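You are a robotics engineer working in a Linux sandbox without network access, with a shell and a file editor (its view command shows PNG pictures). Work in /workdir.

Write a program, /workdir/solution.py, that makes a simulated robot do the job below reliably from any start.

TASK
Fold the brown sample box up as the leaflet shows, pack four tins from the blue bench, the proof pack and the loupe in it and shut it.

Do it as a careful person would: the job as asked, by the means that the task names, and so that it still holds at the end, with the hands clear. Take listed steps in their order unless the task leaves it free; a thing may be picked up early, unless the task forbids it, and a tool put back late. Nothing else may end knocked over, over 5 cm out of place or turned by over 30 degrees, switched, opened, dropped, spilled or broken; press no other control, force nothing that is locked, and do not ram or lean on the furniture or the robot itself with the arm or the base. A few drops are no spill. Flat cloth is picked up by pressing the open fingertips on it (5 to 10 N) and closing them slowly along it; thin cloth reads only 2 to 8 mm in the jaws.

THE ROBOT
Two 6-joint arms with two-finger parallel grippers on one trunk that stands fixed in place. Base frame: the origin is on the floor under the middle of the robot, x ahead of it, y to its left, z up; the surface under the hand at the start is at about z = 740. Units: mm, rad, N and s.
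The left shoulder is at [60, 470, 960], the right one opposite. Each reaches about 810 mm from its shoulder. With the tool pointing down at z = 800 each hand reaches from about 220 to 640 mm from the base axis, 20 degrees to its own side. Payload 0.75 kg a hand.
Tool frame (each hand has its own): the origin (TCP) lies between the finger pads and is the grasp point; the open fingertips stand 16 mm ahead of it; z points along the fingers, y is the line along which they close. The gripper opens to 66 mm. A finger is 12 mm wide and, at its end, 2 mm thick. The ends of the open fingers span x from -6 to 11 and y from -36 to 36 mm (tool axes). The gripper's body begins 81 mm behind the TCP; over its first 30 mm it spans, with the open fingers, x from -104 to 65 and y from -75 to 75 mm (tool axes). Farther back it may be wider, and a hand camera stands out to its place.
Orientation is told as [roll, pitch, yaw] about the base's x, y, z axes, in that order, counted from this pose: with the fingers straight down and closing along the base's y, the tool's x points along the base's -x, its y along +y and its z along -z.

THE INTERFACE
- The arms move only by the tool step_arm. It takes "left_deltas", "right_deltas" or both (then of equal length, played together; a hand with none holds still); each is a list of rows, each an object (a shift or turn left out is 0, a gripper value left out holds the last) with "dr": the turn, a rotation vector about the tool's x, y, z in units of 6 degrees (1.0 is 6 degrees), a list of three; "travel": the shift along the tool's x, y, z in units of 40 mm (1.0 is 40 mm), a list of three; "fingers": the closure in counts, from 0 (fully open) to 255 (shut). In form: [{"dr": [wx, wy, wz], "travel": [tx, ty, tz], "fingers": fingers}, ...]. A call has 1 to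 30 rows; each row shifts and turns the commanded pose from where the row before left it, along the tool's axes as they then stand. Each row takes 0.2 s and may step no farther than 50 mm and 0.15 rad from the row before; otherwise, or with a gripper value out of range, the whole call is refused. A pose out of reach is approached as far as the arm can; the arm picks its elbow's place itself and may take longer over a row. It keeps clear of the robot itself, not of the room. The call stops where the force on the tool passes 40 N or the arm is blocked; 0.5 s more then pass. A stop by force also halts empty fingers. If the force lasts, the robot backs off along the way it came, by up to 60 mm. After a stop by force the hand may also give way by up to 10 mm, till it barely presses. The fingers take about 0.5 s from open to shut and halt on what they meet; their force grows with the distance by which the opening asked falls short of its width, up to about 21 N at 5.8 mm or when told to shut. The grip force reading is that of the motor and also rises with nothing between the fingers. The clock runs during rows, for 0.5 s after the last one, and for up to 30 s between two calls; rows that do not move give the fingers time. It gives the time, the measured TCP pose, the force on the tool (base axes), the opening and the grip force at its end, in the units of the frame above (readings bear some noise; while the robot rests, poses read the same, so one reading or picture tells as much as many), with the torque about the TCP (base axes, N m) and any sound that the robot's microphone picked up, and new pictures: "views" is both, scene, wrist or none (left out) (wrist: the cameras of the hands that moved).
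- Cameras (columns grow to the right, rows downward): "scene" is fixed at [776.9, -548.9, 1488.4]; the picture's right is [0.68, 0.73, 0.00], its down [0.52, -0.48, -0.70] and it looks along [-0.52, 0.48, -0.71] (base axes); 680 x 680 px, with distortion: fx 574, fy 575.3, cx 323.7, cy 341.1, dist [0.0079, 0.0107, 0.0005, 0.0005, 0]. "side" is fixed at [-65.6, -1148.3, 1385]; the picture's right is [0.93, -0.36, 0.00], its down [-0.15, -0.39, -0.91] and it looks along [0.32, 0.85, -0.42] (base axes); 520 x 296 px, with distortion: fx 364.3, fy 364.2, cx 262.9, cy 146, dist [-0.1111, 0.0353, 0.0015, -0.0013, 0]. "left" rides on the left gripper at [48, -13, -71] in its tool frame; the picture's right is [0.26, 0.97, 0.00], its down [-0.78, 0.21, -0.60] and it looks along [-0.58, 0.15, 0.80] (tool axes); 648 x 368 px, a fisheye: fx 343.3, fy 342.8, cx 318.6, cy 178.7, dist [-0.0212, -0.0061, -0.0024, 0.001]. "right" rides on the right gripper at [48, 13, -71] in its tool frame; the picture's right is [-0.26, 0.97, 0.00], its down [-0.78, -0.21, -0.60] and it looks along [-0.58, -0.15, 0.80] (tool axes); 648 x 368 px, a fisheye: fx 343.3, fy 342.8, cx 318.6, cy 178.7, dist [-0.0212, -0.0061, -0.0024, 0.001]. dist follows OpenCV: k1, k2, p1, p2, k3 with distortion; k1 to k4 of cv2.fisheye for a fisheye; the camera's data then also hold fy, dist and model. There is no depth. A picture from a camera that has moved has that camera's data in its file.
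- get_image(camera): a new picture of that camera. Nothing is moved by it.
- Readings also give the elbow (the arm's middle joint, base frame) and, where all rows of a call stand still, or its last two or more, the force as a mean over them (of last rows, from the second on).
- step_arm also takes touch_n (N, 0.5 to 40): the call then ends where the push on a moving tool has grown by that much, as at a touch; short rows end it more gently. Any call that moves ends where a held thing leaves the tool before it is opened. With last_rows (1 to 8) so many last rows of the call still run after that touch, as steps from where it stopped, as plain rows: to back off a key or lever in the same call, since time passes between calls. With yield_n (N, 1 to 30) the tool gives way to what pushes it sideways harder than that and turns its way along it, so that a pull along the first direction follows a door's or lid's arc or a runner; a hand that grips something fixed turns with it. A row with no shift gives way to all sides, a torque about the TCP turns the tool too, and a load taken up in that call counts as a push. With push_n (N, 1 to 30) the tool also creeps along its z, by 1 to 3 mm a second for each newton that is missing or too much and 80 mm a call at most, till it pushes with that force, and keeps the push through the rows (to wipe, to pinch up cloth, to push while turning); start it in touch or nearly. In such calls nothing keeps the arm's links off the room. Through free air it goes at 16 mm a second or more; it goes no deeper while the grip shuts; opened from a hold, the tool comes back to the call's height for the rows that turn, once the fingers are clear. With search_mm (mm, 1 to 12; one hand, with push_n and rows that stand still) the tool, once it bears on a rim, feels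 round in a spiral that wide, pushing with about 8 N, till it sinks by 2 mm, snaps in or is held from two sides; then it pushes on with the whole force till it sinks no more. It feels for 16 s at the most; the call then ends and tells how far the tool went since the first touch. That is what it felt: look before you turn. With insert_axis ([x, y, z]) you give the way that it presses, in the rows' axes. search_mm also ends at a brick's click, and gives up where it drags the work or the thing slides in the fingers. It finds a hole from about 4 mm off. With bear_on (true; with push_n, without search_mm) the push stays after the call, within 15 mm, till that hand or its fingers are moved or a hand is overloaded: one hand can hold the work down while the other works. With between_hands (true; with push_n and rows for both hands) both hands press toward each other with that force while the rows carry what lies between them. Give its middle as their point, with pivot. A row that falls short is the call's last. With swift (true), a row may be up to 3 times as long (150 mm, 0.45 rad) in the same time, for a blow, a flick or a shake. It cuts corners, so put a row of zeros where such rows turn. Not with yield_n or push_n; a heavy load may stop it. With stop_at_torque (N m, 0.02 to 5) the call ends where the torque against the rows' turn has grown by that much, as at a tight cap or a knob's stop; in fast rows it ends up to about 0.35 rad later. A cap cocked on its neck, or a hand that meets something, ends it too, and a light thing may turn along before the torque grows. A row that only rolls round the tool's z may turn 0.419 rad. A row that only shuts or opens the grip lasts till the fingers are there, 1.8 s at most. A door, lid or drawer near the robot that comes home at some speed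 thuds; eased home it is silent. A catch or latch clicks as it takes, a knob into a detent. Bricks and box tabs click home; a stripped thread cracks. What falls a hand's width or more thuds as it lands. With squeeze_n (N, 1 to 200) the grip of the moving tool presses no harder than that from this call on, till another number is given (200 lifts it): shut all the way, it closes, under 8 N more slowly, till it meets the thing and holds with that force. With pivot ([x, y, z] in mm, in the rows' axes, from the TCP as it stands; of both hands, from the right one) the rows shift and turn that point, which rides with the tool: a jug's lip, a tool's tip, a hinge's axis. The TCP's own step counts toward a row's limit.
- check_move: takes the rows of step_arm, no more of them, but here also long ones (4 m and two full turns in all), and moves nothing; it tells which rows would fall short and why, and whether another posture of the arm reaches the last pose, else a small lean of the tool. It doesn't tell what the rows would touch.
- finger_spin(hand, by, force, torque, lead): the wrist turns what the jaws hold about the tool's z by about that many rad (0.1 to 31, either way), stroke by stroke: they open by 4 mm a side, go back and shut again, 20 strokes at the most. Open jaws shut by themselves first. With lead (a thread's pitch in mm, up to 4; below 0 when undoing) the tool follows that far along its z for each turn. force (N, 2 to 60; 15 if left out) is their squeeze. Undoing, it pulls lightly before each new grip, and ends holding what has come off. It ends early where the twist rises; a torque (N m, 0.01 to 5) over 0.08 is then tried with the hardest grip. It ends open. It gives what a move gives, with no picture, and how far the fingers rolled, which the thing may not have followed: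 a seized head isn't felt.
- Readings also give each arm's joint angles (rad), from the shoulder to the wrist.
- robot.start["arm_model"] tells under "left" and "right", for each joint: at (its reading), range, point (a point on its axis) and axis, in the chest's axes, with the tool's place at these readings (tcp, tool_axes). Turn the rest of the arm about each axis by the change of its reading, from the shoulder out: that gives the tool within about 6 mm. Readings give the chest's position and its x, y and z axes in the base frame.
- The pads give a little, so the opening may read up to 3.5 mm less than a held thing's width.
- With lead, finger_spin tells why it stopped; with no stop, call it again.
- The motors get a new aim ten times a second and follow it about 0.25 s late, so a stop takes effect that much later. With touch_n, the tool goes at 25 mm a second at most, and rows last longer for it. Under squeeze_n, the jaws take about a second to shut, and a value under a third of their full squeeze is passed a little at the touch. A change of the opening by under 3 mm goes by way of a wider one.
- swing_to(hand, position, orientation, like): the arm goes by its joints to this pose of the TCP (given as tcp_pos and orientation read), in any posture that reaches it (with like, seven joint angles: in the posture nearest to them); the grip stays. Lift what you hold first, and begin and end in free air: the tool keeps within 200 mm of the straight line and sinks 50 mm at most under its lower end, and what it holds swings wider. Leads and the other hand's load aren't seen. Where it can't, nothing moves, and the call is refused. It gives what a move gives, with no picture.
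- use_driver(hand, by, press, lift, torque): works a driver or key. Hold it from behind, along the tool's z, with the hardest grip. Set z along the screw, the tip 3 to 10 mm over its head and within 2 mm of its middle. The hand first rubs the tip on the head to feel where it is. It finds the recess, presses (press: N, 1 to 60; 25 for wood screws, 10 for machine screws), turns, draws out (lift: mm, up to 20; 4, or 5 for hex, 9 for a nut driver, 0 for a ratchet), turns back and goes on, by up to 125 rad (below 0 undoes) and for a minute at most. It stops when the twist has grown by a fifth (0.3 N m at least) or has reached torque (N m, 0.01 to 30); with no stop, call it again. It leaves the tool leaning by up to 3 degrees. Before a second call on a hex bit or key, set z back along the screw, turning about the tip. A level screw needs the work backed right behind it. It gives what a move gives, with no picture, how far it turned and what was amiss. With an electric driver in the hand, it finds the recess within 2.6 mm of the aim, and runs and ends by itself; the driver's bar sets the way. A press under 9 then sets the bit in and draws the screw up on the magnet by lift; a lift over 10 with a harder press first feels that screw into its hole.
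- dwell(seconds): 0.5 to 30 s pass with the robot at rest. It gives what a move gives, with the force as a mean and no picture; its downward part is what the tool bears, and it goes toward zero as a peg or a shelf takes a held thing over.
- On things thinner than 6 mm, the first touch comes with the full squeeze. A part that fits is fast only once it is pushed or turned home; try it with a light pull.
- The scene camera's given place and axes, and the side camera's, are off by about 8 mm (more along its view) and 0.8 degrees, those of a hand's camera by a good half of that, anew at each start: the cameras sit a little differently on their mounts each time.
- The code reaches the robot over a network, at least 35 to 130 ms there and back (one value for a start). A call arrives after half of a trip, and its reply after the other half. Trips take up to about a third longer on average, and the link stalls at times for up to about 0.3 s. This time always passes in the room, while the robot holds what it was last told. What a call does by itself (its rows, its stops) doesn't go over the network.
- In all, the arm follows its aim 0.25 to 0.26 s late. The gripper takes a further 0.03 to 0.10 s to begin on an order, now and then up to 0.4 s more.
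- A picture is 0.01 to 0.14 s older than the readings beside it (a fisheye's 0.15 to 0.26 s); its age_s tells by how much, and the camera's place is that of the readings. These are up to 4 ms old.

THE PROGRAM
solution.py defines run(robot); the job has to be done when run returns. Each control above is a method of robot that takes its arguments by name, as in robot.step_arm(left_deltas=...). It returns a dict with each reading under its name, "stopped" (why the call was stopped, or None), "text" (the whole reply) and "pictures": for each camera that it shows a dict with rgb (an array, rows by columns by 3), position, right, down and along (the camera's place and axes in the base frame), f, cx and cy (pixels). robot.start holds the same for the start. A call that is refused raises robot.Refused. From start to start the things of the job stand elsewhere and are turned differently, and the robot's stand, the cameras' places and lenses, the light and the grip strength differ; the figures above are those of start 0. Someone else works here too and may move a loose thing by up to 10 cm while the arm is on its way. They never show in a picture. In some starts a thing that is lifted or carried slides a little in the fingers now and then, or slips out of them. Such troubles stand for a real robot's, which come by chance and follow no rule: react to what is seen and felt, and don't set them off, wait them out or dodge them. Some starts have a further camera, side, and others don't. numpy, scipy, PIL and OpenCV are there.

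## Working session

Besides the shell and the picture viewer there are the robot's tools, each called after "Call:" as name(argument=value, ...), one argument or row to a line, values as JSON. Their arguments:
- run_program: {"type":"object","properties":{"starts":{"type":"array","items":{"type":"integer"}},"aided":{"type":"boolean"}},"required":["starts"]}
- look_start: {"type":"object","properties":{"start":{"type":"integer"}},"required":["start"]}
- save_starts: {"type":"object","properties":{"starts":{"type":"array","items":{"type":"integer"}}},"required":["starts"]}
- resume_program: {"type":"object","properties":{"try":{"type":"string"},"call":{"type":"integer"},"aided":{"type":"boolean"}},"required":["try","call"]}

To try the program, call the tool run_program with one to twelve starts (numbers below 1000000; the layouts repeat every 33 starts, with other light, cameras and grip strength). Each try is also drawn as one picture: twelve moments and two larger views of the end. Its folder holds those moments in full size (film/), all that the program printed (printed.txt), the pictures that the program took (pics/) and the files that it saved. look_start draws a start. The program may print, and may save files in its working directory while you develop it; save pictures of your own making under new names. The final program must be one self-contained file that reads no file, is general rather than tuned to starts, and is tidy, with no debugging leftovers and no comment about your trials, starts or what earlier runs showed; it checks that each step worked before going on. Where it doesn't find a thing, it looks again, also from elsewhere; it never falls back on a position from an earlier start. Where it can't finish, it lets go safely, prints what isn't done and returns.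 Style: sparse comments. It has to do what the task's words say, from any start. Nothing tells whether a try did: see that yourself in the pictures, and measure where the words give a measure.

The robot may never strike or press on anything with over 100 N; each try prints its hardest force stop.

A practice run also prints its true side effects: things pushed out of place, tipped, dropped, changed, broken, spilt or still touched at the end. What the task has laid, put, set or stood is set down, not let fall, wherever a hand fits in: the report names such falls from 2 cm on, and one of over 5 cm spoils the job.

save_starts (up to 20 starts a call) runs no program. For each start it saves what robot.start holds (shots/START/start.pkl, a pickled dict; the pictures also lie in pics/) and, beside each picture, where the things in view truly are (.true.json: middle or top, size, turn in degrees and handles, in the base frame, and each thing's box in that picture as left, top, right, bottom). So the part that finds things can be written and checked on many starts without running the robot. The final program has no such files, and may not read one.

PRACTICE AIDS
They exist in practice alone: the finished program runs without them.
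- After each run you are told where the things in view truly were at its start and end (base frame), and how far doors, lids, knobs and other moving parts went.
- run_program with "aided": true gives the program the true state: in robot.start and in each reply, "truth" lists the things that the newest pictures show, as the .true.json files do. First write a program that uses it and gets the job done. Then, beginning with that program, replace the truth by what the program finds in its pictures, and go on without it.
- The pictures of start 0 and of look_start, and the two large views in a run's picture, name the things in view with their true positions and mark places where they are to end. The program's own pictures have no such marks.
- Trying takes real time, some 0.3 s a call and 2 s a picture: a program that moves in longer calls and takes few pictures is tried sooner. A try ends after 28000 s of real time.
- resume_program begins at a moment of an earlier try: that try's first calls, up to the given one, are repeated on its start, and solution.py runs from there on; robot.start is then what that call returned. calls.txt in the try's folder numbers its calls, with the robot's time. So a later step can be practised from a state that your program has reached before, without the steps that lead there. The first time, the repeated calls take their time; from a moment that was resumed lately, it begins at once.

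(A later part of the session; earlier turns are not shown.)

```bash
cd /workdir && cat src/arms.py src/kin.py src/dev.py
```

```text
STIFFNESS = np.array([43.0, 230, 230, 78, 45, 10])
SAG = np.array([0, 2.0, 2.5, 6, 10, 0]) / 1000
LAG = np.array([2.4, 3.4, 6.2, 3.7, 2.7, 2.5]) / 1000
LAG_BY_LOAD = np.array([0, 1.35, 0, 0, 0, 0]) / 1000
TIP = np.array([2.5, 0.0, 16.0])
OPEN = 66.0


class Trouble(Exception):
    pass


def require(condition, complaint):
    if not condition:
        raise Trouble(complaint)


def pointing(ahead, tilt=0.0, out=Y, lean=0.0):
    """Fingers down, the camera facing 'ahead' and the fingers tilted that way, the hand leaning over to 'out'."""
    ahead = unit(ahead)
    return (rot(np.cross(Z, unit(out)) * np.radians(lean)) @ rot(np.cross(ahead, Z) * np.radians(tilt))
            @ np.c_[-ahead, np.cross(Z, ahead), -Z])


def axes_of(fingers, jaws):
    fingers = unit(fingers)
    jaws = unit(jaws - fingers * (jaws @ fingers))
    return np.c_[np.cross(jaws, fingers), jaws, fingers]


def blend(a, b, t):
    return a[0] + (b[0] - a[0]) * t, a[1] @ rot(rotvec(a[1].T @ b[1]) * t)


def strides(a, b, step, turn):
    return max(np.linalg.norm(b[0] - a[0]) / step, np.linalg.norm(rotvec(a[1].T @ b[1])) / turn)


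def line(a, b, step=25.0, turn=0.11):
    count = int(strides(a, b, step, turn)) + 1
    return [blend(a, b, (i + 1) / count) for i in range(count)]


def reachable(hand, pose):
    q = inverse(hand, *pose)
    return q is not None and (q > Q_LOW + [0, 0, 0.26, 0.6, 2.1, 0.1]).all() and (q < Q_HIGH - 0.1).all()


class Arm:
    """One arm: 'aim' is what its motors were told, 'goal' the true pose that is meant, 'want' the push to exert."""

    def __init__(self, name, reply):
        self.name = name
        self.joints = Unknown([0.02, 0.008, 0.008, 0.025, 0.03, 0.03])
        self.read(reply)
        self.asked = self.opening
        self.halted()
        self.rest()

    def halted(self):
        q = inverse(self.name, *self.seen, near=self.q)
        q = self.q if q is None else q
        self.aim = chain(self.name, q - SAG * gravity(self.name, q))[:2]
        self.push, self.stale = np.zeros(3), True

    def read(self, reply):
        self.seen = (np.array(reply[self.name + '_tcp_pos']),
                     Rot.from_euler('xyz', reply[self.name + '_orientation']).as_matrix() @ DOWN)
        self.q = np.delete(reply[self.name + '_joint angles'], 2)
        self.opening = reply[self.name + '_opening']

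    def rest(self):
        self.goal, self.q_goal = self.pose, self.q + self.joints.value
        self.lead, self.trim, self.push, self.want = np.zeros(6), np.zeros(3), np.zeros(3), np.zeros(3)

    @property
    def pose(self):
        p, R = chain(self.name, self.q + self.joints.value + FLEX * gravity(self.name, self.q))[:2]
        return p + self.seen[0] - chain(self.name, self.q)[0], R

    def angles(self, pose, near=None):
        q = inverse(self.name, pose[0] + self.trim, pose[1], near)
        require(q is not None and (q > Q_LOW).all() and (q < Q_HIGH).all(), f'the {self.name} arm cannot reach there')
        return q

    def row(self, pose, opening=None):
        """The row that brings the soft joints to this pose, in spite of sag and friction."""
        change = self.want - self.push
        self.push = self.push + change * min(1, 3 / (np.linalg.norm(change) + 1e-9))
        q = self.angles(pose, self.q_goal)
        load = gravity(self.name, q)
        self.lead = np.clip(self.lead + (q - self.q_goal) / 0.002, -1, 1)
        points, axes = chain(self.name, q)[2:]
        torque = np.cross(axes, pose[0] + pose[1] @ TIP - points) @ self.push / 1000
        told = (q - self.joints.value - (SAG + FLEX) * load + torque / STIFFNESS
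                + self.lead * (LAG + LAG_BY_LOAD * np.abs(load)))
        aim = chain(self.name, np.clip(told, Q_LOW, Q_HIGH))[:2]
        p, R = blend(self.aim, aim, 1 / max(1, strides(self.aim, aim, 49, 0.148)))
        row = {'travel': (self.aim[1].T @ (p - self.aim[0]) / 40).tolist(),
               'dr': (rotvec(self.aim[1].T @ R) / np.radians(6)).tolist()}
        if opening is not None and abs(opening - self.asked) > 3.2:
            self.asked = opening
            row['fingers'] = float(np.clip(255 * (1 - opening / OPEN), 0, 255))
        self.aim, self.goal, self.q_goal, self.stale = (p, R), pose, q, False
        return row


class Rig:
    def __init__(self, robot):
        self.robot = robot
        self.arms = {hand: Arm(hand, robot.start) for hand in HANDS}
        self.reply, self.heard = robot.start, ''

    def take(self, reply):
        self.reply = reply
        self.heard += str(reply.get('heard') or '')
        for arm in self.arms.values():
            arm.read(reply)

    def wait(self, seconds):
        if seconds:
            self.take(self.robot.dwell(seconds=seconds))

    def send(self, paths, openings, **call):
        before = [dict(vars(arm)) for arm in self.arms.values()]
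        try:
            for hand, arm in self.arms.items():
                if hand in paths:
                    call[hand + '_deltas'] = [arm.row(*each) for each in zip(paths[hand], openings)]
                elif arm.stale or not np.allclose(arm.push, arm.want):
                    call[hand + '_deltas'] = [arm.row(arm.goal) for _ in openings]
            self.take(self.robot.step_arm(**call))
        except (Trouble, self.robot.Refused) as refusal:
            for arm, state in zip(self.arms.values(), before):
                vars(arm).update(state)
            raise Trouble(str(refusal))
        stop = self.reply['stopped'] or ' '.join(key for key in self.reply if 'out of reach' in key)
        if stop:
            for arm in self.arms.values():
                arm.halted()
        return stop

    def follow(self, paths, opening=None, hold=0, carrying=False, **options):
        """Play one pose a row for each hand named."""
        count = max(len(path) for path in paths.values()) + hold
        paths = {hand: path + [path[-1] if path else self.arms[hand].goal] * count for hand, path in paths.items()}
        openings = opening + opening[-1:] * hold if isinstance(opening, list) else [opening] * count
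        first = 0
        while first < count:
            last = min(count, first + 30)
            stop = self.send({hand: path[first:last] for hand, path in paths.items()}, openings[first:last],
                             **(options if last == count else {}))
            require(not stop or 'left the tool' in stop and not carrying, stop)
            played = re.search(r'row (\d+)', stop)
            first = min(first + int(played[1]), count - 1) if played else last

    def move(self, hand, *poses, step=25.0, **options):
        path = [self.arms[hand].goal]
        for pose in poses:
            path += line(path[-1], pose, step)
        self.follow({hand: path[1:]}, **options)

    def together(self, *pairs, step=6.0, **options):
        paths = {hand: [self.arms[hand].goal] for hand in HANDS}
        for pair in pairs:
            legs = [(paths[hand][-1], pose) for hand, pose in zip(HANDS, pair)]
            count = max(len(line(*leg, step)) for leg in legs)
            for hand, leg in zip(HANDS, legs):
                paths[hand] += [blend(*leg, (i + 1) / count) for i in range(count)]
        self.follow({hand: path[1:] for hand, path in paths.items()}, **options)

    def fly(self, poses, **options):
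        """Go through free air, all joints turning evenly."""
        paths = {}
        for hand, pose in poses.items():
            arm = self.arms[hand]
            arm.trim = np.zeros(3)
            ends = arm.q_goal, arm.angles(pose)
            rough = [chain(hand, q)[:2] for q in np.linspace(*ends, 9)]
            count = int(8 * max(strides(a, b, 32, 0.135) for a, b in zip(rough, rough[1:]))) + 2
            paths[hand] = [chain(hand, q)[:2] for q in np.linspace(*ends, count)[1:]]
        self.follow(paths, **options)

    def anchor(self, hand):
        """Tell the robot the aim outright, since a row that fell short leaves it unknown."""
        p, R = self.arms[hand].aim
        try:
            self.take(self.robot.swing_to(hand=hand, position=p.tolist(),
                                          orientation=Rot.from_matrix(R @ DOWN).as_euler('xyz').tolist()))
        except self.robot.Refused:
            self.arms[hand].halted()

    def settle(self, hand):
        arm = self.arms[hand]
        for _ in range(3):
            miss = arm.goal[0] - arm.pose[0]
            if np.linalg.norm(miss) < 1.2:
                return
            arm.trim = np.clip(arm.trim + 0.8 * miss, -8, 8)
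            self.move(hand, hold=1)

    def press(self, **forces):
        for hand, force in forces.items():
            self.arms[hand].want = np.zeros(3) + force
        change = max(np.linalg.norm(arm.want - arm.push) for arm in self.arms.values())
        if change > 0.01:
            self.follow({hand: [] for hand in forces}, hold=1 + int(change / 3))
import copy
import itertools
import re
from functools import partial

import cv2
import numpy as np
from scipy import ndimage, sparse
from scipy.sparse.csgraph import dijkstra
from scipy.spatial.transform import Rotation as Rot

HANDS = ('left', 'right')
SIGN = {'left': -1.0, 'right': 1.0}
DOWN = np.diag([-1.0, 1.0, -1.0])
X, Y, Z = np.eye(3)
UPPER, BEND, FORE, PALM = 305.9, 0.1965, 300.0, 199.8
Q_LOW = np.array([-3.05, -1.81, 0.33, -3.05, -1.83, -3.05])
Q_HIGH = np.array([3.05, 1.22, 3.10, 3.05, 2.19, 3.05])
FLEX = np.array([0, 0.3, 2, 7, 9, 5]) / 1000


def unit(v):
    v = np.asarray(v, float)
    return v / (np.linalg.norm(v, axis=-1, keepdims=True) + 1e-12)


def rot(vec):
    return cv2.Rodrigues(np.asarray(vec, float))[0]


def rotvec(m):
    return Rot.from_matrix(m).as_rotvec()


def wrap(a):
    return (a + np.pi) % (2 * np.pi) - np.pi


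def shoulder(hand):
    return np.array([60.0, -470.0 * SIGN[hand], 960.0])


def chain(hand, q):
    """TCP position and axes, and each joint's point and axis."""
    s = SIGN[hand]
    o = shoulder(hand)
    a = rot(Z * s * q[0])
    elbow = o + a @ rot(Y * (q[1] + BEND)) @ Z * UPPER
    b = a @ rot(Y * (q[1] + q[2]))
    wrist = elbow + b @ Z * FORE
    c = b @ rot(Z * s * q[3])
    d = c @ rot(Y * q[4])
    points = np.array([o, o, elbow, wrist, wrist, wrist])
    axes = np.array([Z * s, a @ Y, a @ Y, b @ Z * s, c @ Y, d @ Z * s])
    return wrist + d @ Z * PALM, d @ rot(Z * s * q[5]), points, axes


def inverse(hand, p, R, near=None):
    """Joint angles for a TCP pose, or None where it is out of reach."""
    s = SIGN[hand]
    w = p - R[:, 2] * PALM - shoulder(hand)
    r, dist = np.hypot(w[0], w[1]), np.linalg.norm(w)
    c = (dist ** 2 - UPPER ** 2 - FORE ** 2) / (2 * UPPER * FORE)
    if abs(c) >= 1:
        return None
    turn, knee = np.arctan2(w[1], w[0]), np.arccos(c)
    lean = np.arctan2(r, w[2]) - np.arctan2(FORE * np.sin(knee), UPPER + FORE * c)
    m = (rot(Z * turn) @ rot(Y * (lean + knee))).T @ R
    roll, spin = np.arctan2(m[1, 2], m[0, 2]), np.arctan2(m[2, 1], -m[2, 0])
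    q = np.array([s * turn, lean - BEND, knee + BEND, s * roll, np.arccos(np.clip(m[2, 2], -1, 1)), s * spin])
    if near is not None:
        flipped = np.r_[q[:3], wrap(q[3] + np.pi), -q[4], wrap(q[5] + np.pi)]
        if np.abs(flipped - near).sum() < np.abs(q - near).sum():
            return flipped
    return q


def gravity(hand, q):
    """Rough torque of the arm's own weight about each joint, N m."""
    p, R, points, axes = chain(hand, q)
    o, elbow, wrist = points[0], points[2], points[3]
    masses = ((1, 0.8, o + 0.68 * (elbow - o)), (2, 0.75, elbow + 0.63 * (wrist - elbow)),
              (5, 0.95, p + R @ [-8.0, 0.0, -110.0]))
    torque = np.zeros(6)
    for joint, kg, at in masses:
        torque[:joint + 1] += np.sum(np.cross(at - points, -Z * kg * 0.00981) * axes, 1)[:joint + 1]
    return torque


class Unknown:
    def __init__(self, spread, value=0.0):
        self.spread = np.array(spread, float)
        self.value = np.zeros(len(spread)) + value
        self.expected = self.value.copy()


def solve(terms):
    """One Gauss-Newton step over terms of (what is missing, {unknown: slopes})."""
    unknowns = list({u: None for _, slopes in terms for u in slopes})
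    ends = np.cumsum([0] + [len(u.value) for u in unknowns])
    where = {u: np.arange(a, b) for u, a, b in zip(unknowns, ends, ends[1:])}
    weight = np.concatenate([u.spread for u in unknowns]) ** -2
    normal, pull = np.diag(weight), weight * np.concatenate([u.expected - u.value for u in unknowns])
    for missing, slopes in terms:
        index, J = np.concatenate([where[u] for u in slopes]), np.hstack(list(slopes.values()))
        normal[np.ix_(index, index)] += J.T @ J
        pull[index] += J.T @ missing
    covariance = np.linalg.inv(normal)
    for u in unknowns:
        u.value += covariance[where[u]] @ pull
        u.doubt = np.sqrt(np.diag(covariance)[where[u]])


import pickle,base64,zlib,traceback,sys,time
np.set_printoptions(suppress=True,linewidth=200)
LOG=[];CALL=[0];SPY=[None]
def log(*a): LOG.append(' '.join(map(str,a)))
def f1(v): return '('+','.join('%.1f'%x for x in v)+')'
def f0(v): return '('+','.join('%.0f'%x for x in v)+')'
TN={'back wall':'back','lid':'lid','lid flap':'flap','inner wall':'inner','front wall':'front','wall top':'top','left lid wing':'nw','right lid wing':'fw','left side':'ns','right side':'fs','left back ear':'nbe','right back ear':'fbe','left front ear':'nfe','right front ear':'ffe'}
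def short(n): return n if ' ' not in n else ''.join(w[0] for w in n.split())
def truthline(reply):
    T=reply.get('truth') or []
    o=' '.join(sorted({'%s=%.0f'%(TN.get(t['name'][17:],t['name']),t['now']) for t in T if abs(t.get('now',0))>1.9}))
    b=['box %d %d %d y%d t%d'%(*t['centre'],t['yaw'],t['tilt']) for t in T if t['name']=='brown sample box'][:1]
    return ' '.join(b+[o])
def run(robot):
    mock=type(robot).__name__=='Mock'
    g=Folder(robot);states={};first=0
    if STATE:
        class U(pickle.Unpickler):
            def persistent_load(s,n): return globals()[n]
        first,CALL[0],d=U(__import__('io').BytesIO(zlib.decompress(base64.b64decode(STATE)))).load();vars(g).update(d);g.rig.arms=g.arms
        for a in g.arms.values(): a.read(robot.start)
    take=g.rig.take
    def take2(reply):
        take(reply);CALL[0]+=1
        fr=[f for f in traceback.extract_stack() if hasattr(Folder,f.name) and f.name not in('insist','__init__')]
        s='%d %.0fs %s'%(CALL[0],reply['time_s'],'>'.join('%s:%d'%(f.name,f.lineno-getattr(Folder,f.name).__code__.co_firstlineno) for f in fr[-2:]))
        for h,a in g.arms.items():
            key=(tuple(a.goal[0].round(1)),a.asked,tuple(a.want))
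            if g.box and getattr(a,'last',None)!=key:
                c,B=g.box.frame;t=lambda P:B.T@(P[0]+P[1]@TIP-c)
                s+=' %s%s e%s F%s w%.1f'%(h[0].upper(),f0(t(a.goal)),f1(t(a.pose)-t(a.goal)),f0(reply[h+'_ft_force']),a.opening)
            a.last=key
        if reply.get('heard'): s+=' HEARD '+str(reply['heard'])
        if reply['stopped']: s+=' STOP '+reply['stopped'][:70]
        for k in reply:
            if 'out of reach' in k: s+=' SHORT '+k+str(reply[k])[:200]
        if SPY[0] and reply.get('pictures'): s+=' | '+truthline(reply)
        log(s)
    g.rig.take=take2
    send=g.rig.send
    g.rig.send=lambda p,o,**k:send(p,o,**({'views':SPY[0]} if SPY[0] and not mock else {})|k)
    loc=g.locate
    def locate(*a,**k):
        V=loc(*a,**k)
        log('  LOC',f1(g.box.place.value*[1,1,57.3]),' '.join(sorted('%s=%.0f'%(short(n),g.box[n]) for n in NAMES if abs(g.box[n])>1.9)),'mis %.3f'%misfit(g.box,V),[len(v.misses) for v in V])
        log('  TRU',truthline(g.rig.reply))
        REC.append((CALL[0],a,k,dump(g.box),{n:({q:w for q,w in p.items() if q!='rgb'}) for n,p in g.rig.reply['pictures'].items()},{q:w for q,w in g.rig.reply.items() if q not in('pictures','text')}))
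        return V
    def dump(o):
        class P(pickle.Pickler):
            def persistent_id(s,x): return x.__name__ if isinstance(x,type) and x.__name__ in('Box','Unknown','Arm','Camera','Bench','Thing') else None
        b=__import__('io').BytesIO();P(b,2).dump(o);return zlib.compress(b.getvalue())
    REC=[]
    if mock: robot.attach(g,globals())
    else: g.locate=locate
    steps=list(g.steps())
    try:
        for i,st in list(enumerate(steps))[first:LAST]:
            states[i]=(CALL[0],dump((i,CALL[0],{k:v for k,v in vars(g).items() if k!='rig' and not callable(v)})))
            log('STEP',i,st[0],'call',CALL[0]);SPY[0]='scene' if i in SPIED else None
            def step():
                try: st[1]()
                except Trouble as e: log('  TROUBLE',e);raise
            ok=g.insist(st[0],step,st[2])
            if i<2 or st[2] is None:
                log('  THINGS',' '.join(t.kind[0]+f0(t.xy)+'%.2f'%t.score for t in g.things),'PACKED',' '.join(t.kind[0]+f0(t.xy)+'%.2f'%t.score for t in g.packed))
            if i==0 and ok: log('  CAL',*[f1(np.degrees(a.joints.value)) for a in g.arms.values()],'edge',g.bench.edge,'box',f1(g.box.place.value*[1,1,57.3]),truthline(g.rig.reply))
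            if not ok: print('FAILED',i,st[0]);break
        else: print('END OK %.0f s'%g.rig.reply['time_s'])
    except Exception as e:
        print('EXC',repr(e)[:200]);log(traceback.format_exc())
        if mock: raise
    if not mock:
        open('log.txt','w').write('\n'.join(LOG)+'\n');pickle.dump(states,open('states.pkl','wb'));pickle.dump(REC,open('rec.pkl','wb'))
```

```bash
cd /workdir && for s in 55 60; do echo ==== $s; grep -v "survey\|look:" runs/050_start$s/log.txt | cut -c1-190 | awk '/STEP 2/{p=1} p||/CAL|THINGS|TROUBLE/' | head -75; done
```

```text
==== 55
  THINGS t(344,-430)0.92 t(370,214)0.91 t(538,203)0.90 l(374,302)0.87 t(472,-370)0.86 p(458,-457)0.72 PACKED 
  CAL (-0.6,-0.3,-0.4,2.9,-0.9,1.8) (0.9,0.1,-0.3,-3.1,-0.3,1.4) edge 202.0 box (356.1,-173.4,-8.6) box 356 -171 741 y-8 t0 
  THINGS t(344,-430)0.92 t(300,344)0.91 t(572,200)0.90 l(524,304)0.87 t(472,-370)0.86 p(458,-457)0.72 PACKED 
STEP 2 raise the near side call 67
68 147s bend_side:5>pinch_ear:3 R(119,-92,61) e(-0.9,-1.2,-2.1) F(-8,-4,2) w54.0
69 149s bend_side:5>pinch_ear:5 R(119,-92,11) e(-2.6,-1.3,-4.3) F(2,0,4) w54.0
70 149s bend_side:5>pinch_ear:6
71 150s bend_side:5>pinch_ear:6
72 151s bend_side:5>pinch_ear:6
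73 153s bend_side:5>pinch_ear:8 R(119,-92,3) e(-1.1,-2.0,-1.0) F(2,-0,7) w54.1
74 160s bend_side:5>pinch_ear:9 R(119,-92,3) e(-1.7,-1.7,-1.1) F(-2,-1,8) w47.9
75 161s bend_side:5>pinch_ear:10 R(119,-92,2) e(-1.2,-1.7,0.9) F(2,2,-0) w38.9
76 162s bend_side:5>pinch_ear:11 STOP stopped in row 2 (right hand): the held thing left the tool; the comma
77 163s bend_side:5>pinch_ear:11
78 164s bend_side:5>pinch_ear:12 R(119,-92,2) e(-1.4,-0.9,2.0) F(6,3,-6) w0.0
79 165s bend_side:5>pinch_ear:15 R(119,-92,11) e(0.5,1.5,3.1) F(-1,-1,-6) w4.0
80 167s bend_side:5>pinch_ear:5 R(119,-92,11) e(-0.2,0.8,0.5) F(-9,-3,3) w53.6
81 168s bend_side:5>pinch_ear:8 R(119,-92,3) e(-1.7,-0.7,-1.1) F(-8,-4,6) w53.5
82 174s bend_side:5>pinch_ear:9 R(119,-92,3) e(3.6,-0.9,0.1) F(-0,-1,5) w0.0
83 176s bend_side:5>pinch_ear:10 R(119,-92,2) e(0.2,-1.1,1.3) F(11,3,-3) w0.0
84 177s bend_side:5>pinch_ear:11
85 178s bend_side:5>pinch_ear:12 R(119,-92,2) e(-0.5,-0.1,1.7) F(8,3,-6) w0.0
86 180s bend_side:5>pinch_ear:15 R(119,-92,11) e(1.5,1.6,3.2) F(-10,-2,3) w4.0
87 181s bend_side:5>pinch_ear:5 R(119,-92,11) e(0.4,1.0,1.5) F(11,4,-6) w54.1
88 182s bend_side:5>pinch_ear:6
89 183s bend_side:5>pinch_ear:8 R(119,-92,3) e(-2.8,-1.3,-0.7) F(-6,-2,9) w54.1
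90 190s bend_side:5>pinch_ear:9 R(119,-92,3) e(-5.1,0.7,-0.4) F(-4,-1,12) w31.8
91 192s bend_side:5>pinch_ear:10 R(119,-92,2) e(-1.3,1.0,1.2) F(9,4,-3) w17.8
92 193s bend_side:5>pinch_ear:11
93 194s bend_side:5>pinch_ear:12 R(119,-92,2) e(-1.2,1.2,1.2) F(7,4,-6) w0.0
94 195s bend_side:5>pinch_ear:15 R(119,-92,11) e(-0.7,-0.4,-0.5) F(1,-0,-7) w4.0
95 197s bend_side:5>pinch_ear:5 R(119,-92,11) e(-1.7,-0.6,-0.5) F(-7,-3,4) w54.1
96 198s bend_side:5>pinch_ear:6
97 199s bend_side:5>pinch_ear:8 R(119,-92,3) e(-0.7,-1.6,-1.5) F(-8,-3,8) w54.0
98 203s bend_side:5>pinch_ear:9 R(119,-92,3) e(-1.0,0.1,-1.4) F(-6,-3,6) w38.8
99 204s bend_side:5>pinch_ear:10 R(119,-92,2) e(-0.3,-0.6,-0.9) F(10,3,-5) w38.9
100 205s bend_side:5>pinch_ear:11
101 206s bend_side:5>pinch_ear:12 R(119,-92,2) e(-0.3,-0.5,-0.5) F(5,2,-7) w38.3
102 208s raise_side:7>bend_side:6 R(117,-92,10) e(1.5,-0.3,1.0) F(8,4,-7) w38.3
103 214s raise_side:7>bend_side:7 R(153,95,12) e(0.8,-0.3,-1.3) F(-10,-10,4) w38.3
104 218s raise_side:7>bend_side:8 R(148,95,18) e(2.3,0.5,-0.1) F(2,1,4) w38.3
105 219s raise_side:7>bend_side:9 R(153,95,10) e(2.0,-0.5,0.0) F(-8,-9,4) w38.3
106 220s raise_side:7>bend_side:10 R(153,95,10) e(4.9,0.6,1.9) F(1,0,3) w45.2
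107 221s raise_side:7>bend_side:11 R(153,95,70) e(2.7,-0.4,-0.8) F(2,2,-6) w45.3
  LOC (317.1,-194.5,0.7) fs=20 mis 0.003 [345, 175, 218]
  TRU box 317 -193 742 y1 t0 fs=22
  TROUBLE no ear of the blank is within reach
109 227s look_again:2>retreat:6 L(49,485,220) e(0.2,1.8,-0.3) F(0,1,-0) w66.0 R(42,-95,217) e(-0.4,-0.2,0.0) F(8,5,0) w66.0
110 227s look_again:2>retreat:12 L(49,484,219) e(0.4,1.3,0.7) F(-0,0,4) w66.0
111 228s look_again:2>retreat:13
112 229s look_again:2>retreat:6
113 230s look_again:2>retreat:12 R(42,-96,219) e(-0.6,0.1,-2.1) F(8,4,-1) w66.0
114 231s look_again:2>retreat:13
  LOC (317.1,-194.3,0.7) fs=21 mis 0.003 [345, 178, 220]
  TRU box 317 -193 742 y1 t0 fs=22
116 235s bend_side:5>pinch_ear:3 R(117,-104,69) e(1.0,0.2,-1.6) F(-0,1,4) w54.0
117 237s bend_side:5>pinch_ear:5 R(117,-104,19) e(-0.8,1.0,-0.9) F(1,1,4) w54.0
118 238s bend_side:5>pinch_ear:6
119 238s bend_side:5>pinch_ear:6
120 239s bend_side:5>pinch_ear:6
121 240s bend_side:5>pinch_ear:8 R(117,-104,11) e(-0.1,-0.7,0.9) F(-6,-1,12) w54.1
122 244s bend_side:5>pinch_ear:9 R(117,-104,11) e(0.6,0.4,-1.4) F(-2,-2,4) w38.8
123 246s bend_side:5>pinch_ear:10 R(117,-104,10) e(0.2,-0.3,-1.0) F(5,4,3) w38.8
124 247s bend_side:5>pinch_ear:11
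125 248s bend_side:5>pinch_ear:12 R(117,-104,10) e(-0.2,-0.3,-1.0) F(1,-0,-2) w38.2
126 249s raise_side:7>bend_side:6 R(117,-104,10) e(0.8,1.2,0.8) F(7,5,-4) w38.2
127 256s raise_side:7>bend_side:7 R(203,72,12) e(0.0,0.1,-1.9) F(-10,-12,3) w38.2
128 257s raise_side:7>bend_side:7 R(206,78,12) e(-0.5,0.6,-1.4) F(-11,-11,4) w38.2
129 260s raise_side:7>bend_side:8 R(200,78,18) e(0.0,0.7,0.6) F(1,0,3) w38.1
130 261s raise_side:7>bend_side:9 R(206,78,10) e(0.6,-1.3,-0.5) F(-10,-10,4) w38.2
131 263s raise_side:7>bend_side:10 R(206,78,10) e(2.6,-0.5,1.2) F(-3,-3,2) w45.2
132 264s raise_side:7>bend_side:11 R(206,78,70) e(0.4,-0.0,0.4) F(1,1,-7) w45.2
  LOC (366.6,-88.7,-5.8) fs=23 mis 0.003 [319, 264, 304]
  TRU box 366 -86 742 y-6 t0 
  TROUBLE no ear of the blank is within reach
==== 60
  TROUBLE the flat blank is not in sight
  THINGS t(574,402)0.91 t(415,430)0.89 t(373,-187)0.87 l(570,508)0.79 t(601,-94)0.74 p(487,-150)0.70 PACKED 
  CAL (1.2,-0.1,0.0,-4.7,0.4,3.8) (1.1,-0.3,-0.4,-0.4,-1.4,0.4) edge 298.0 box (419.8,89.0,-0.0) box 423 84 741 y0 t0 
  THINGS t(574,402)0.91 t(412,448)0.89 t(404,-224)0.87 l(570,508)0.79 t(601,-94)0.74 p(500,-224)0.70 PACKED 
STEP 2 raise the near side call 95
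96 214s bend_side:5>pinch_ear:3 R(-119,-92,62) e(-1.6,0.6,-0.9) F(2,1,3) w54.0
97 216s bend_side:5>pinch_ear:5 R(-119,-92,12) e(-1.8,0.2,-1.7) F(-1,-1,4) w54.0
98 217s bend_side:5>pinch_ear:6
99 218s bend_side:5>pinch_ear:6
100 219s bend_side:5>pinch_ear:8 R(-119,-92,4) e(-0.5,-1.7,1.1) F(-2,-2,11) w53.8
101 227s bend_side:5>pinch_ear:9 R(-119,-92,4) e(2.1,-1.8,1.2) F(-4,-8,10) w45.8
102 228s bend_side:5>pinch_ear:10 R(-119,-92,3) e(2.3,-0.7,3.0) F(-7,-11,11) w45.8
103 229s bend_side:5>pinch_ear:11
104 230s bend_side:5>pinch_ear:12 R(-119,-92,3) e(0.8,0.1,0.8) F(-3,-5,5) w38.2
105 232s raise_side:7>bend_side:6 R(-117,-92,11) e(2.7,-1.6,-4.8) F(9,9,-1) w0.0 STOP stopped in row 7 (right hand): the held thing left the tool; the comma
106 233s raise_side:7>bend_side:6
107 236s raise_side:7>bend_side:7 R(-113,-177,13) e(-4.0,1.0,2.4) F(9,9,-7) w0.0
108 240s raise_side:7>bend_side:8 R(-108,-177,18) e(-3.0,-0.8,1.0) F(-8,-5,4) w0.0
109 241s raise_side:7>bend_side:9 R(-113,-177,11) e(-4.3,1.7,2.4) F(9,8,-7) w0.0
110 243s raise_side:7>bend_side:10 R(-113,-177,11) e(-6.6,1.3,2.9) F(-2,-1,4) w43.9
111 245s raise_side:7>bend_side:11 R(-113,-177,71) e(-4.6,1.3,3.1) F(-0,0,-7) w44.7
  LOC (405.1,89.3,-1.1)  mis 0.028 [173, 138, 300]
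  TRU box 408 84 742 y-1 t0 
  TROUBLE it lies flat again
113 250s look_again:2>retreat:6 L(-50,199,218) e(-0.3,0.0,0.1) F(-3,2,2) w65.9 R(-42,-378,220) e(-0.2,-0.2,-0.1) F(7,4,-0) w65.7
114 251s look_again:2>retreat:12 L(-49,200,219) e(-1.1,0.4,-1.0) F(-7,3,-2) w65.9
115 252s look_again:2>retreat:13
116 253s look_again:2>retreat:6
117 254s look_again:2>retreat:12 R(-38,-380,219) e(-4.0,2.3,0.8) F(-7,-3,-2) w65.7
118 254s look_again:2>retreat:13
  LOC (405.0,89.3,-1.1)  mis 0.047 [144, 141, 300]
  TRU box 408 84 742 y-1 t0 
120 260s bend_side:5>pinch_ear:3 R(-119,-92,62) e(-1.3,1.0,-1.0) F(-5,-8,2) w53.8
121 261s bend_side:5>pinch_ear:5 R(-119,-92,12) e(-2.8,0.5,-1.6) F(1,2,3) w53.8
122 262s bend_side:5>pinch_ear:6
123 263s bend_side:5>pinch_ear:6
124 264s bend_side:5>pinch_ear:6
125 265s bend_side:5>pinch_ear:8 R(-119,-92,4) e(-0.3,-0.3,1.3) F(-5,-9,10) w53.8
126 270s bend_side:5>pinch_ear:9 R(-119,-92,4) e(-2.3,1.2,-0.7) F(-0,-1,7) w38.9
127 272s bend_side:5>pinch_ear:10 R(-119,-92,3) e(-2.1,1.5,0.6) F(-5,-8,8) w38.9
128 273s bend_side:5>pinch_ear:11
129 274s bend_side:5>pinch_ear:12 R(-119,-92,3) e(-1.4,1.3,0.6) F(-6,-10,2) w38.2
130 276s raise_side:7>bend_side:6 R(-117,-92,11) e(2.8,-1.0,-4.7) F(9,9,-2) w0.0 STOP stopped in row 7 (right hand): the held thing left the tool; the comma
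131 277s raise_side:7>bend_side:6
132 280s raise_side:7>bend_side:7 R(-95,-179,13) e(-2.2,-0.9,4.7) F(9,9,-6) w0.0
133 283s raise_side:7>bend_side:8 R(-90,-179,18) e(-3.6,0.1,3.1) F(-10,-8,4) w0.0
134 285s raise_side:7>bend_side:9 R(-95,-179,11) e(-2.4,0.5,4.2) F(9,8,-6) w0.0
135 287s raise_side:7>bend_side:10 R(-95,-179,11) e(-3.3,-0.1,4.3) F(-2,-2,1) w44.7
136 288s raise_side:7>bend_side:11 R(-95,-179,71) e(-2.5,0.7,3.0) F(1,0,-7) w44.9
  LOC (388.8,87.1,-2.6)  mis 0.023 [164, 144, 295]
  TRU box 392 82 742 y-3 t0 
  TROUBLE it lies flat again
138 293s look_again:2>retreat:6 L(-37,201,219) e(0.0,0.0,-0.1) F(2,-2,1) w65.9 R(-12,-375,221) e(-0.3,-0.2,-0.1) F(8,4,-0) w65.9
139 294s look_again:2>retreat:12 L(-38,201,219) e(-0.5,0.6,-1.1) F(10,-4,1) w65.9
140 295s look_again:2>retreat:13
141 296s look_again:2>retreat:6
142 296s look_again:2>retreat:12 R(-12,-378,219) e(-1.9,2.5,0.8) F(-2,-0,2) w65.9
143 297s look_again:2>retreat:13
  LOC (388.9,87.1,-2.6)  mis 0.028 [156, 144, 295]
  TRU box 392 82 742 y-3 t0 
145 302s bend_side:5>pinch_ear:3 L(119,92,61) e(-0.1,-0.3,-0.8) F(-12,8,1) w54.0
146 303s bend_side:5>pinch_ear:5 L(119,92,11) e(-1.6,-0.5,-1.6) F(2,-1,4) w54.0
147 304s bend_side:5>pinch_ear:6
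148 305s bend_side:5>pinch_ear:6
149 306s bend_side:5>pinch_ear:6
150 307s bend_side:5>pinch_ear:8 L(119,92,3) e(-1.4,2.1,-2.1) F(-10,6,7) w54.0
151 313s bend_side:5>pinch_ear:9 L(119,92,3) e(0.5,2.2,-3.1) F(5,-3,6) w39.1
152 314s bend_side:5>pinch_ear:10 L(119,92,2) e(-0.2,2.7,-1.7) F(14,-8,-4) w39.1
153 315s bend_side:5>pinch_ear:11
154 316s bend_side:5>pinch_ear:12 L(119,92,2) e(-0.7,2.6,-0.2) F(5,-2,-6) w38.4
155 318s raise_side:7>bend_side:6 L(117,92,10) e(1.0,1.0,2.0) F(10,-6,-5) w38.4
156 321s raise_side:7>bend_side:7 L(151,16,12) e(0.5,2.5,-0.9) F(-9,8,4) w38.4
157 325s raise_side:7>bend_side:8 L(145,16,18) e(1.4,2.2,-0.2) F(1,-1,4) w38.4
158 326s raise_side:7>bend_side:9 L(150,16,10) e(1.2,2.5,-0.4) F(-10,9,3) w38.4
159 327s raise_side:7>bend_side:10 L(150,16,10) e(3.0,1.7,1.6) F(-5,5,3) w45.4
```

```bash
cd /workdir && for s in 71 78 90; do echo ==== $s; grep -v "survey\|look:\|retreat\|pinch_ear:[356]\|pinch_ear:11$" runs/050_start$s/log.txt | cut -c1-150 | awk '/STEP 2/{p=1} p||/CAL|TROUBLE/' | head -52; done
```

```text
==== 71
  CAL (0.8,-0.2,-0.0,-1.5,-1.3,-0.4) (0.3,0.1,-0.6,-0.4,-0.3,0.3) edge 206.0 box (344.1,67.2,-27.3) box 344 69 741 y-27 t0 
STEP 2 raise the near side call 39
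43 105s bend_side:5>pinch_ear:8 L(-119,92,4) e(0.2,1.1,0.5) F(-6,5,13) w53.5
44 111s bend_side:5>pinch_ear:9 L(-119,92,4) e(1.5,0.3,-1.0) F(0,-0,5) w38.9
45 112s bend_side:5>pinch_ear:10 L(-119,92,3) e(0.7,0.8,-0.4) F(-6,3,7) w38.9
47 114s bend_side:5>pinch_ear:12 L(-119,92,3) e(1.1,0.8,-0.4) F(-7,5,7) w38.1
48 116s raise_side:7>bend_side:6 L(-117,92,11) e(1.0,1.4,0.4) F(-7,6,4) w38.1
49 121s raise_side:7>bend_side:7 L(-63,0,13) e(-1.2,0.9,-1.1) F(-7,8,5) w38.1
50 124s raise_side:7>bend_side:8 L(-58,3,18) e(-0.1,0.9,0.3) F(-9,7,6) w38.1
51 125s raise_side:7>bend_side:9 L(-63,0,11) e(0.6,0.1,0.8) F(8,-7,-5) w38.1
52 127s raise_side:7>bend_side:10 L(-63,0,11) e(0.2,-1.9,2.9) F(-1,2,2) w45.1
53 128s raise_side:7>bend_side:11 L(-63,0,71) e(1.2,-1.3,-1.6) F(0,1,-7) w45.1
  LOC (406.5,2.9,1.1) ns=23 mis 0.004 [214, 294, 276]
  TRU box 406 4 742 y1 t0 
55 135s raise_side:14>pin:5 L(-0,58,84) e(-2.6,2.4,-2.5) F(-7,5,4) w66.1
56 136s raise_side:14>pin:7 L(0,58,15) e(-4.7,1.0,-3.5) F(-6,5,5) w66.1
57 137s raise_side:14>pin:8
58 138s raise_side:14>pin:8
59 139s raise_side:14>pin:9 L(0,58,7) e(1.4,-1.1,0.8) F(-6,6,7) w66.1
60 141s raise_side:14>pin:10 L(0,58,7) e(5.0,-2.0,-0.1) F(-2,0,27) w66.1
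61 144s raise_side:15>get_under:10 R(-112,-26,76) e(-5.9,-0.1,-5.1) F(-5,-8,3) w66.1
62 146s raise_side:15>get_under:11 R(-112,-26,16) e(-3.2,-0.1,-1.8) F(0,2,5) w66.1
63 147s raise_side:15>get_under:12
64 148s raise_side:15>get_under:12
65 149s raise_side:15>get_under:13 R(-103,-26,16) e(-1.7,0.2,-1.6) F(-10,-10,5) w66.1
66 152s raise_side:16 R(-75,-26,42) e(5.2,-0.1,1.7) F(-11,-9,0) w66.1
67 154s raise_side:17 R(-58,-31,44) e(0.0,2.7,0.6) F(-12,-8,2) w66.1
68 156s raise_side:18 R(-35,-31,29) e(-3.2,2.6,2.5) F(-12,-9,11) w66.1
69 157s raise_side:19 R(-35,-31,29) e(-0.9,1.9,-0.0) F(-8,0,13) w66.1
70 170s raise_side:20
71 172s raise_side:21 R(-76,-31,88) e(0.8,1.0,-0.6) F(0,-0,-7) w66.1
  LOC (407.6,1.8,1.5) nbe=-12 nfe=-12 ns=87 mis 0.006 [245, 291]
  TRU box 407 4 741 y1 t0 nbe=-13 ns=87
STEP 3 raise the far side call 72
73 178s haul:3>let_go:2 L(-1,59,7) e(3.4,-1.8,0.7) F(-5,3,5) w66.1
74 179s haul:3>let_go:6 L(-1,59,87) e(1.5,-0.3,0.9) F(4,-5,-8) w66.1
75 182s raise_side:5>haul:5 L(-40,289,219) e(-0.3,0.5,-0.3) F(10,-4,1) w66.1
76 185s haul:6>grab:5 R(-98,-30,80) e(-1.8,-1.8,-4.2) F(-6,-10,3) w38.1
77 186s haul:6>grab:6 R(-98,-30,27) e(-2.6,-0.8,-3.8) F(1,2,3) w38.1
78 187s haul:6>grab:7
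79 188s grab:8>clamp:1 R(-98,-30,27) e(0.6,0.2,0.1) F(-1,0,1) w1.7
80 191s raise_side:5>haul:8 R(-139,-24,27) e(0.6,-0.8,0.4) F(4,7,-6) w1.7
  LOC (368.3,3.5,0.1) nbe=-12 nfe=-13 ns=87 mis 0.003 [237, 326, 329]
  TRU box 368 5 742 y0 t0 nbe=-13
89 207s bend_side:5>pinch_ear:8 R(119,-92,4) e(-0.9,-2.8,-1.9) F(2,2,8) w54.0
90 214s bend_side:5>pinch_ear:9 R(119,-92,4) e(-1.6,-1.8,-1.7) F(4,2,10) w48.4
91 215s bend_side:5>pinch_ear:10 R(119,-92,3) e(-0.6,-2.9,0.6) F(7,5,-0) w38.9
93 218s bend_side:5>pinch_ear:12 R(119,-92,3) e(-0.9,-3.0,0.7) F(16,12,-3) w38.1
94 220s raise_side:9>bend_side:6 R(117,-92,11) e(1.5,-1.2,1.9) F(-9,-8,3) w0.0 STOP stopped in row 7 (right hand): the held thing left the tool; the c
95 220s raise_side:9>bend_side:6
96 222s raise_side:9>bend_side:7 R(116,-92,13) e(0.5,0.0,-2.2) F(8,8,-7) w0.0
97 226s raise_side:9>bend_side:8 R(111,-92,18) e(0.8,-0.3,-3.9) F(2,2,3) w0.0
==== 78
  CAL (1.7,0.3,-0.3,-6.6,-0.5,0.8) (-0.5,-0.2,-0.5,3.7,-1.5,2.1) edge 278.0 box (402.7,65.1,-3.4) box 403 59 741 y-4 t0 
STEP 2 raise the near side call 72
77 150s bend_side:5>pinch_ear:8 R(-119,-92,4) e(-1.4,0.3,-0.7) F(-3,-6,7) w53.7
78 158s bend_side:5>pinch_ear:9 R(-119,-92,4) e(-8.6,5.4,-0.1) F(-2,2,6) w20.9
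79 159s bend_side:5>pinch_ear:10 R(-119,-92,3) e(-5.7,3.8,1.3) F(-3,-3,7) w4.4
81 162s bend_side:5>pinch_ear:12 R(-119,-92,3) e(-4.0,3.8,1.4) F(-0,2,5) w0.0
82 163s bend_side:5>pinch_ear:15 R(-119,-92,12) e(-0.2,0.5,1.9) F(6,11,-7) w4.0
85 166s bend_side:5>pinch_ear:8 R(-119,-92,4) e(-2.8,-2.9,-1.2) F(-3,-6,11) w53.5
86 170s bend_side:5>pinch_ear:9 R(-119,-92,4) e(0.5,-1.8,-1.4) F(-2,-6,9) w38.9
87 171s bend_side:5>pinch_ear:10 R(-119,-92,3) e(0.5,-1.8,-1.1) F(-4,-8,6) w38.9
89 174s bend_side:5>pinch_ear:12 R(-119,-92,3) e(0.6,-1.4,-0.9) F(-2,-5,4) w38.3
90 176s raise_side:7>bend_side:6 R(-117,-92,11) e(1.3,-0.2,0.3) F(-7,-9,5) w38.3
91 179s raise_side:7>bend_side:7 R(-105,-160,13) e(-0.2,1.4,0.7) F(9,10,-6) w38.3
92 183s raise_side:7>bend_side:8 R(-100,-160,18) e(0.6,-0.3,0.3) F(-7,-6,5) w38.1
93 184s raise_side:7>bend_side:9 R(-105,-160,11) e(-1.6,0.5,0.9) F(7,8,-6) w38.3
94 185s raise_side:7>bend_side:10 R(-105,-160,11) e(-1.9,0.9,2.2) F(2,3,-4) w45.1
95 186s raise_side:7>bend_side:11 R(-105,-160,71) e(-1.8,0.2,-1.6) F(-1,0,-7) w45.1
  LOC (365.4,-181.9,-2.9) ns=30 mis 0.099 [95, 82, 150]
  TRU box 366 -190 757 y-3 t5 ns=21
  LOC (365.4,-181.9,-2.9) ns=30 mis 0.099 [95, 82, 150]
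  TRU box 366 -190 757 y-3 t5 ns=21
98 200s raise_side:14>pin:5 L(-0,58,84) e(-2.4,1.1,-5.8) F(-8,12,4) w66.0
99 202s raise_side:14>pin:7 L(-0,58,15) e(-2.6,-0.1,-1.7) F(-9,11,9) w66.0
100 202s raise_side:14>pin:8
101 203s raise_side:14>pin:8
102 204s raise_side:14>pin:9 L(-0,58,7) e(2.6,-2.1,4.8) F(-10,10,9) w66.0
103 206s raise_side:14>pin:10 L(-0,58,7) e(3.4,-2.1,2.6) F(-3,1,24) w66.0
104 210s raise_side:15>get_under:10 R(-110,-26,81) e(0.3,0.3,0.1) F(6,5,-4) w66.0
105 212s raise_side:15>get_under:11 R(-110,-26,21) e(-0.5,0.6,29.9) F(2,0,2) w66.0 SHORT right hand out of reach, approached as far as the arm canrow 
  TROUBLE right hand out of reach, approached as far as the arm can
==== 90
  CAL (0.3,-0.1,-0.5,1.6,-2.8,1.1) (-0.7,-0.4,-0.2,0.6,0.4,-2.5) edge 204.0 box (361.7,-66.1,-2.4) box 358 -62 741 y-2 t0 
STEP 2 raise the near side call 22
28 82s bend_side:5>pinch_ear:8 L(119,92,4) e(-3.2,1.4,-2.2) F(-15,14,9) w53.6
29 88s bend_side:5>pinch_ear:9 L(119,92,4) e(0.9,1.6,-2.6) F(5,-3,7) w38.8
30 89s bend_side:5>pinch_ear:10 L(119,92,3) e(0.1,2.0,-1.9) F(17,-17,-5) w38.8
32 91s bend_side:5>pinch_ear:12 L(119,92,3) e(0.8,-0.4,1.3) F(20,-16,-7) w38.4
33 93s raise_side:7>bend_side:6 L(117,92,11) e(0.1,-2.1,2.2) F(12,-12,-6) w38.4
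34 96s raise_side:7>bend_side:7 L(154,155,13) e(-0.6,-3.2,2.6) F(10,-10,-6) w38.4
35 100s raise_side:7>bend_side:8 L(148,155,18) e(1.2,-1.9,1.6) F(1,-0,4) w38.4
36 101s raise_side:7>bend_side:9 L(154,155,11) e(1.6,1.9,1.2) F(-8,7,4) w38.4
37 102s raise_side:7>bend_side:10 L(154,155,11) e(3.1,1.3,2.6) F(-6,6,2) w45.2
38 103s raise_side:7>bend_side:11 L(154,155,71) e(1.6,1.4,3.2) F(1,-0,-6) w45.2
  LOC (405.6,-12.9,0.2) fs=24 mis 0.002 [239, 295, 308]
  TRU box 402 -8 742 y1 t0 
44 114s bend_side:5>pinch_ear:8 R(-119,-92,4) e(-0.3,0.4,0.6) F(-4,-6,9) w53.6
45 119s bend_side:5>pinch_ear:9 R(-119,-92,4) e(0.4,2.7,-0.1) F(0,1,4) w38.8
46 120s bend_side:5>pinch_ear:10 R(-119,-92,3) e(-0.5,0.5,0.4) F(-5,-6,6) w38.8
48 122s bend_side:5>pinch_ear:12 R(-119,-92,3) e(0.0,0.8,0.9) F(-6,-8,3) w38.4
49 125s raise_side:9>bend_side:6 R(-117,-92,11) e(0.1,-0.7,1.0) F(2,0,-0) w0.0 STOP stopped in row 7 (right hand): the held thing left the tool; the c
50 126s raise_side:9>bend_side:6
51 128s raise_side:9>bend_side:7 R(-117,-89,13) e(0.8,1.3,4.2) F(-2,-4,3) w0.0
52 131s raise_side:9>bend_side:8 R(-112,-89,18) e(0.4,1.5,3.0) F(-8,-6,3) w0.0
53 132s raise_side:9>bend_side:9 R(-117,-89,11) e(0.5,2.1,3.9) F(8,8,-7) w0.0
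54 134s raise_side:9>bend_side:10 R(-117,-89,11) e(0.3,1.2,4.3) F(3,4,-5) w45.6
55 135s raise_side:9>bend_side:11 R(-117,-89,71) e(0.3,2.0,2.7) F(-0,1,-7) w45.6
  LOC (389.7,-17.8,-2.6) fs=23 ns=5 mis 0.002 [248, 294, 312]
  TRU box 385 -13 742 y-2 t0 
  TROUBLE it lies flat again
  LOC (389.4,-18.0,-2.7) fs=23 ns=5 mis 0.002 [211, 293, 309]
  TRU box 385 -13 742 y-2 t0 
69 153s bend_side:5>pinch_ear:8 R(-119,-92,6) e(-1.1,-1.0,0.7) F(0,-2,11) w53.2
70 159s bend_side:5>pinch_ear:9 R(-119,-92,6) e(1.6,-1.5,-0.9) F(2,-1,7) w0.0
71 160s bend_side:5>pinch_ear:10 R(-118,-92,5) e(1.4,-0.9,-0.1) F(-4,-9,8) w0.0
73 163s bend_side:5>pinch_ear:12 R(-118,-92,5) e(0.9,0.5,0.2) F(-4,-6,5) w0.0
74 164s bend_side:5>pinch_ear:15 R(-119,-92,14) e(-0.2,0.1,-0.1) F(6,7,-8) w4.2
79 170s bend_side:5>pinch_ear:8 R(-119,-92,6) e(-1.1,-0.9,0.3) F(-1,-2,15) w53.2
80 176s bend_side:5>pinch_ear:9 R(-119,-92,6) e(6.2,-2.0,-1.0) F(0,-2,8) w0.0
81 178s bend_side:5>pinch_ear:10 R(-118,-92,5) e(4.4,-2.1,-0.1) F(-3,-9,10) w0.0
83 180s bend_side:5>pinch_ear:12 R(-118,-92,5) e(4.3,-1.7,0.1) F(-2,-6,5) w0.0
84 181s bend_side:5>pinch_ear:15 R(-119,-92,14) e(0.5,-0.1,-0.3) F(7,8,-6) w4.2
87 185s bend_side:5>pinch_ear:8 R(-118,-92,6) e(0.2,-0.1,1.2) F(-5,-8,14) w52.8
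88 190s bend_side:5>pinch_ear:9 R(-118,-92,6) e(3.9,0.6,-0.8) F(1,0,4) w0.0
89 192s bend_side:5>pinch_ear:10 R(-118,-92,5) e(1.3,0.3,0.3) F(-3,-2,5) w0.0
91 194s bend_side:5>pinch_ear:12 R(-118,-92,5) e(0.9,0.0,0.3) F(-2,-3,2) w0.0
92 195s bend_side:5>pinch_ear:15 R(-118,-92,14) e(0.4,0.8,0.8) F(5,8,-7) w4.2
96 201s bend_side:5>pinch_ear:8 R(-119,-92,6) e(-1.2,-2.2,0.7) F(-3,-9,17) w53.6
97 207s bend_side:5>pinch_ear:9 R(-119,-92,6) e(5.0,-2.1,-1.0) F(4,1,9) w0.0
98 208s bend_side:5>pinch_ear:10 R(-118,-92,5) e(3.7,-1.8,-0.2) F(-4,-7,10) w0.0
100 210s bend_side:5>pinch_ear:12 R(-118,-92,5) e(3.5,-1.0,0.1) F(-2,-5,5) w0.0
101 212s bend_side:5>pinch_ear:15 R(-119,-92,14) e(-0.6,0.6,-0.8) F(6,8,-6) w4.2
  TROUBLE the ear is not in the jaws
  LOC (331.1,-20.8,-12.4) fs=23 ns=5 mis 0.002 [270, 258, 253]
```

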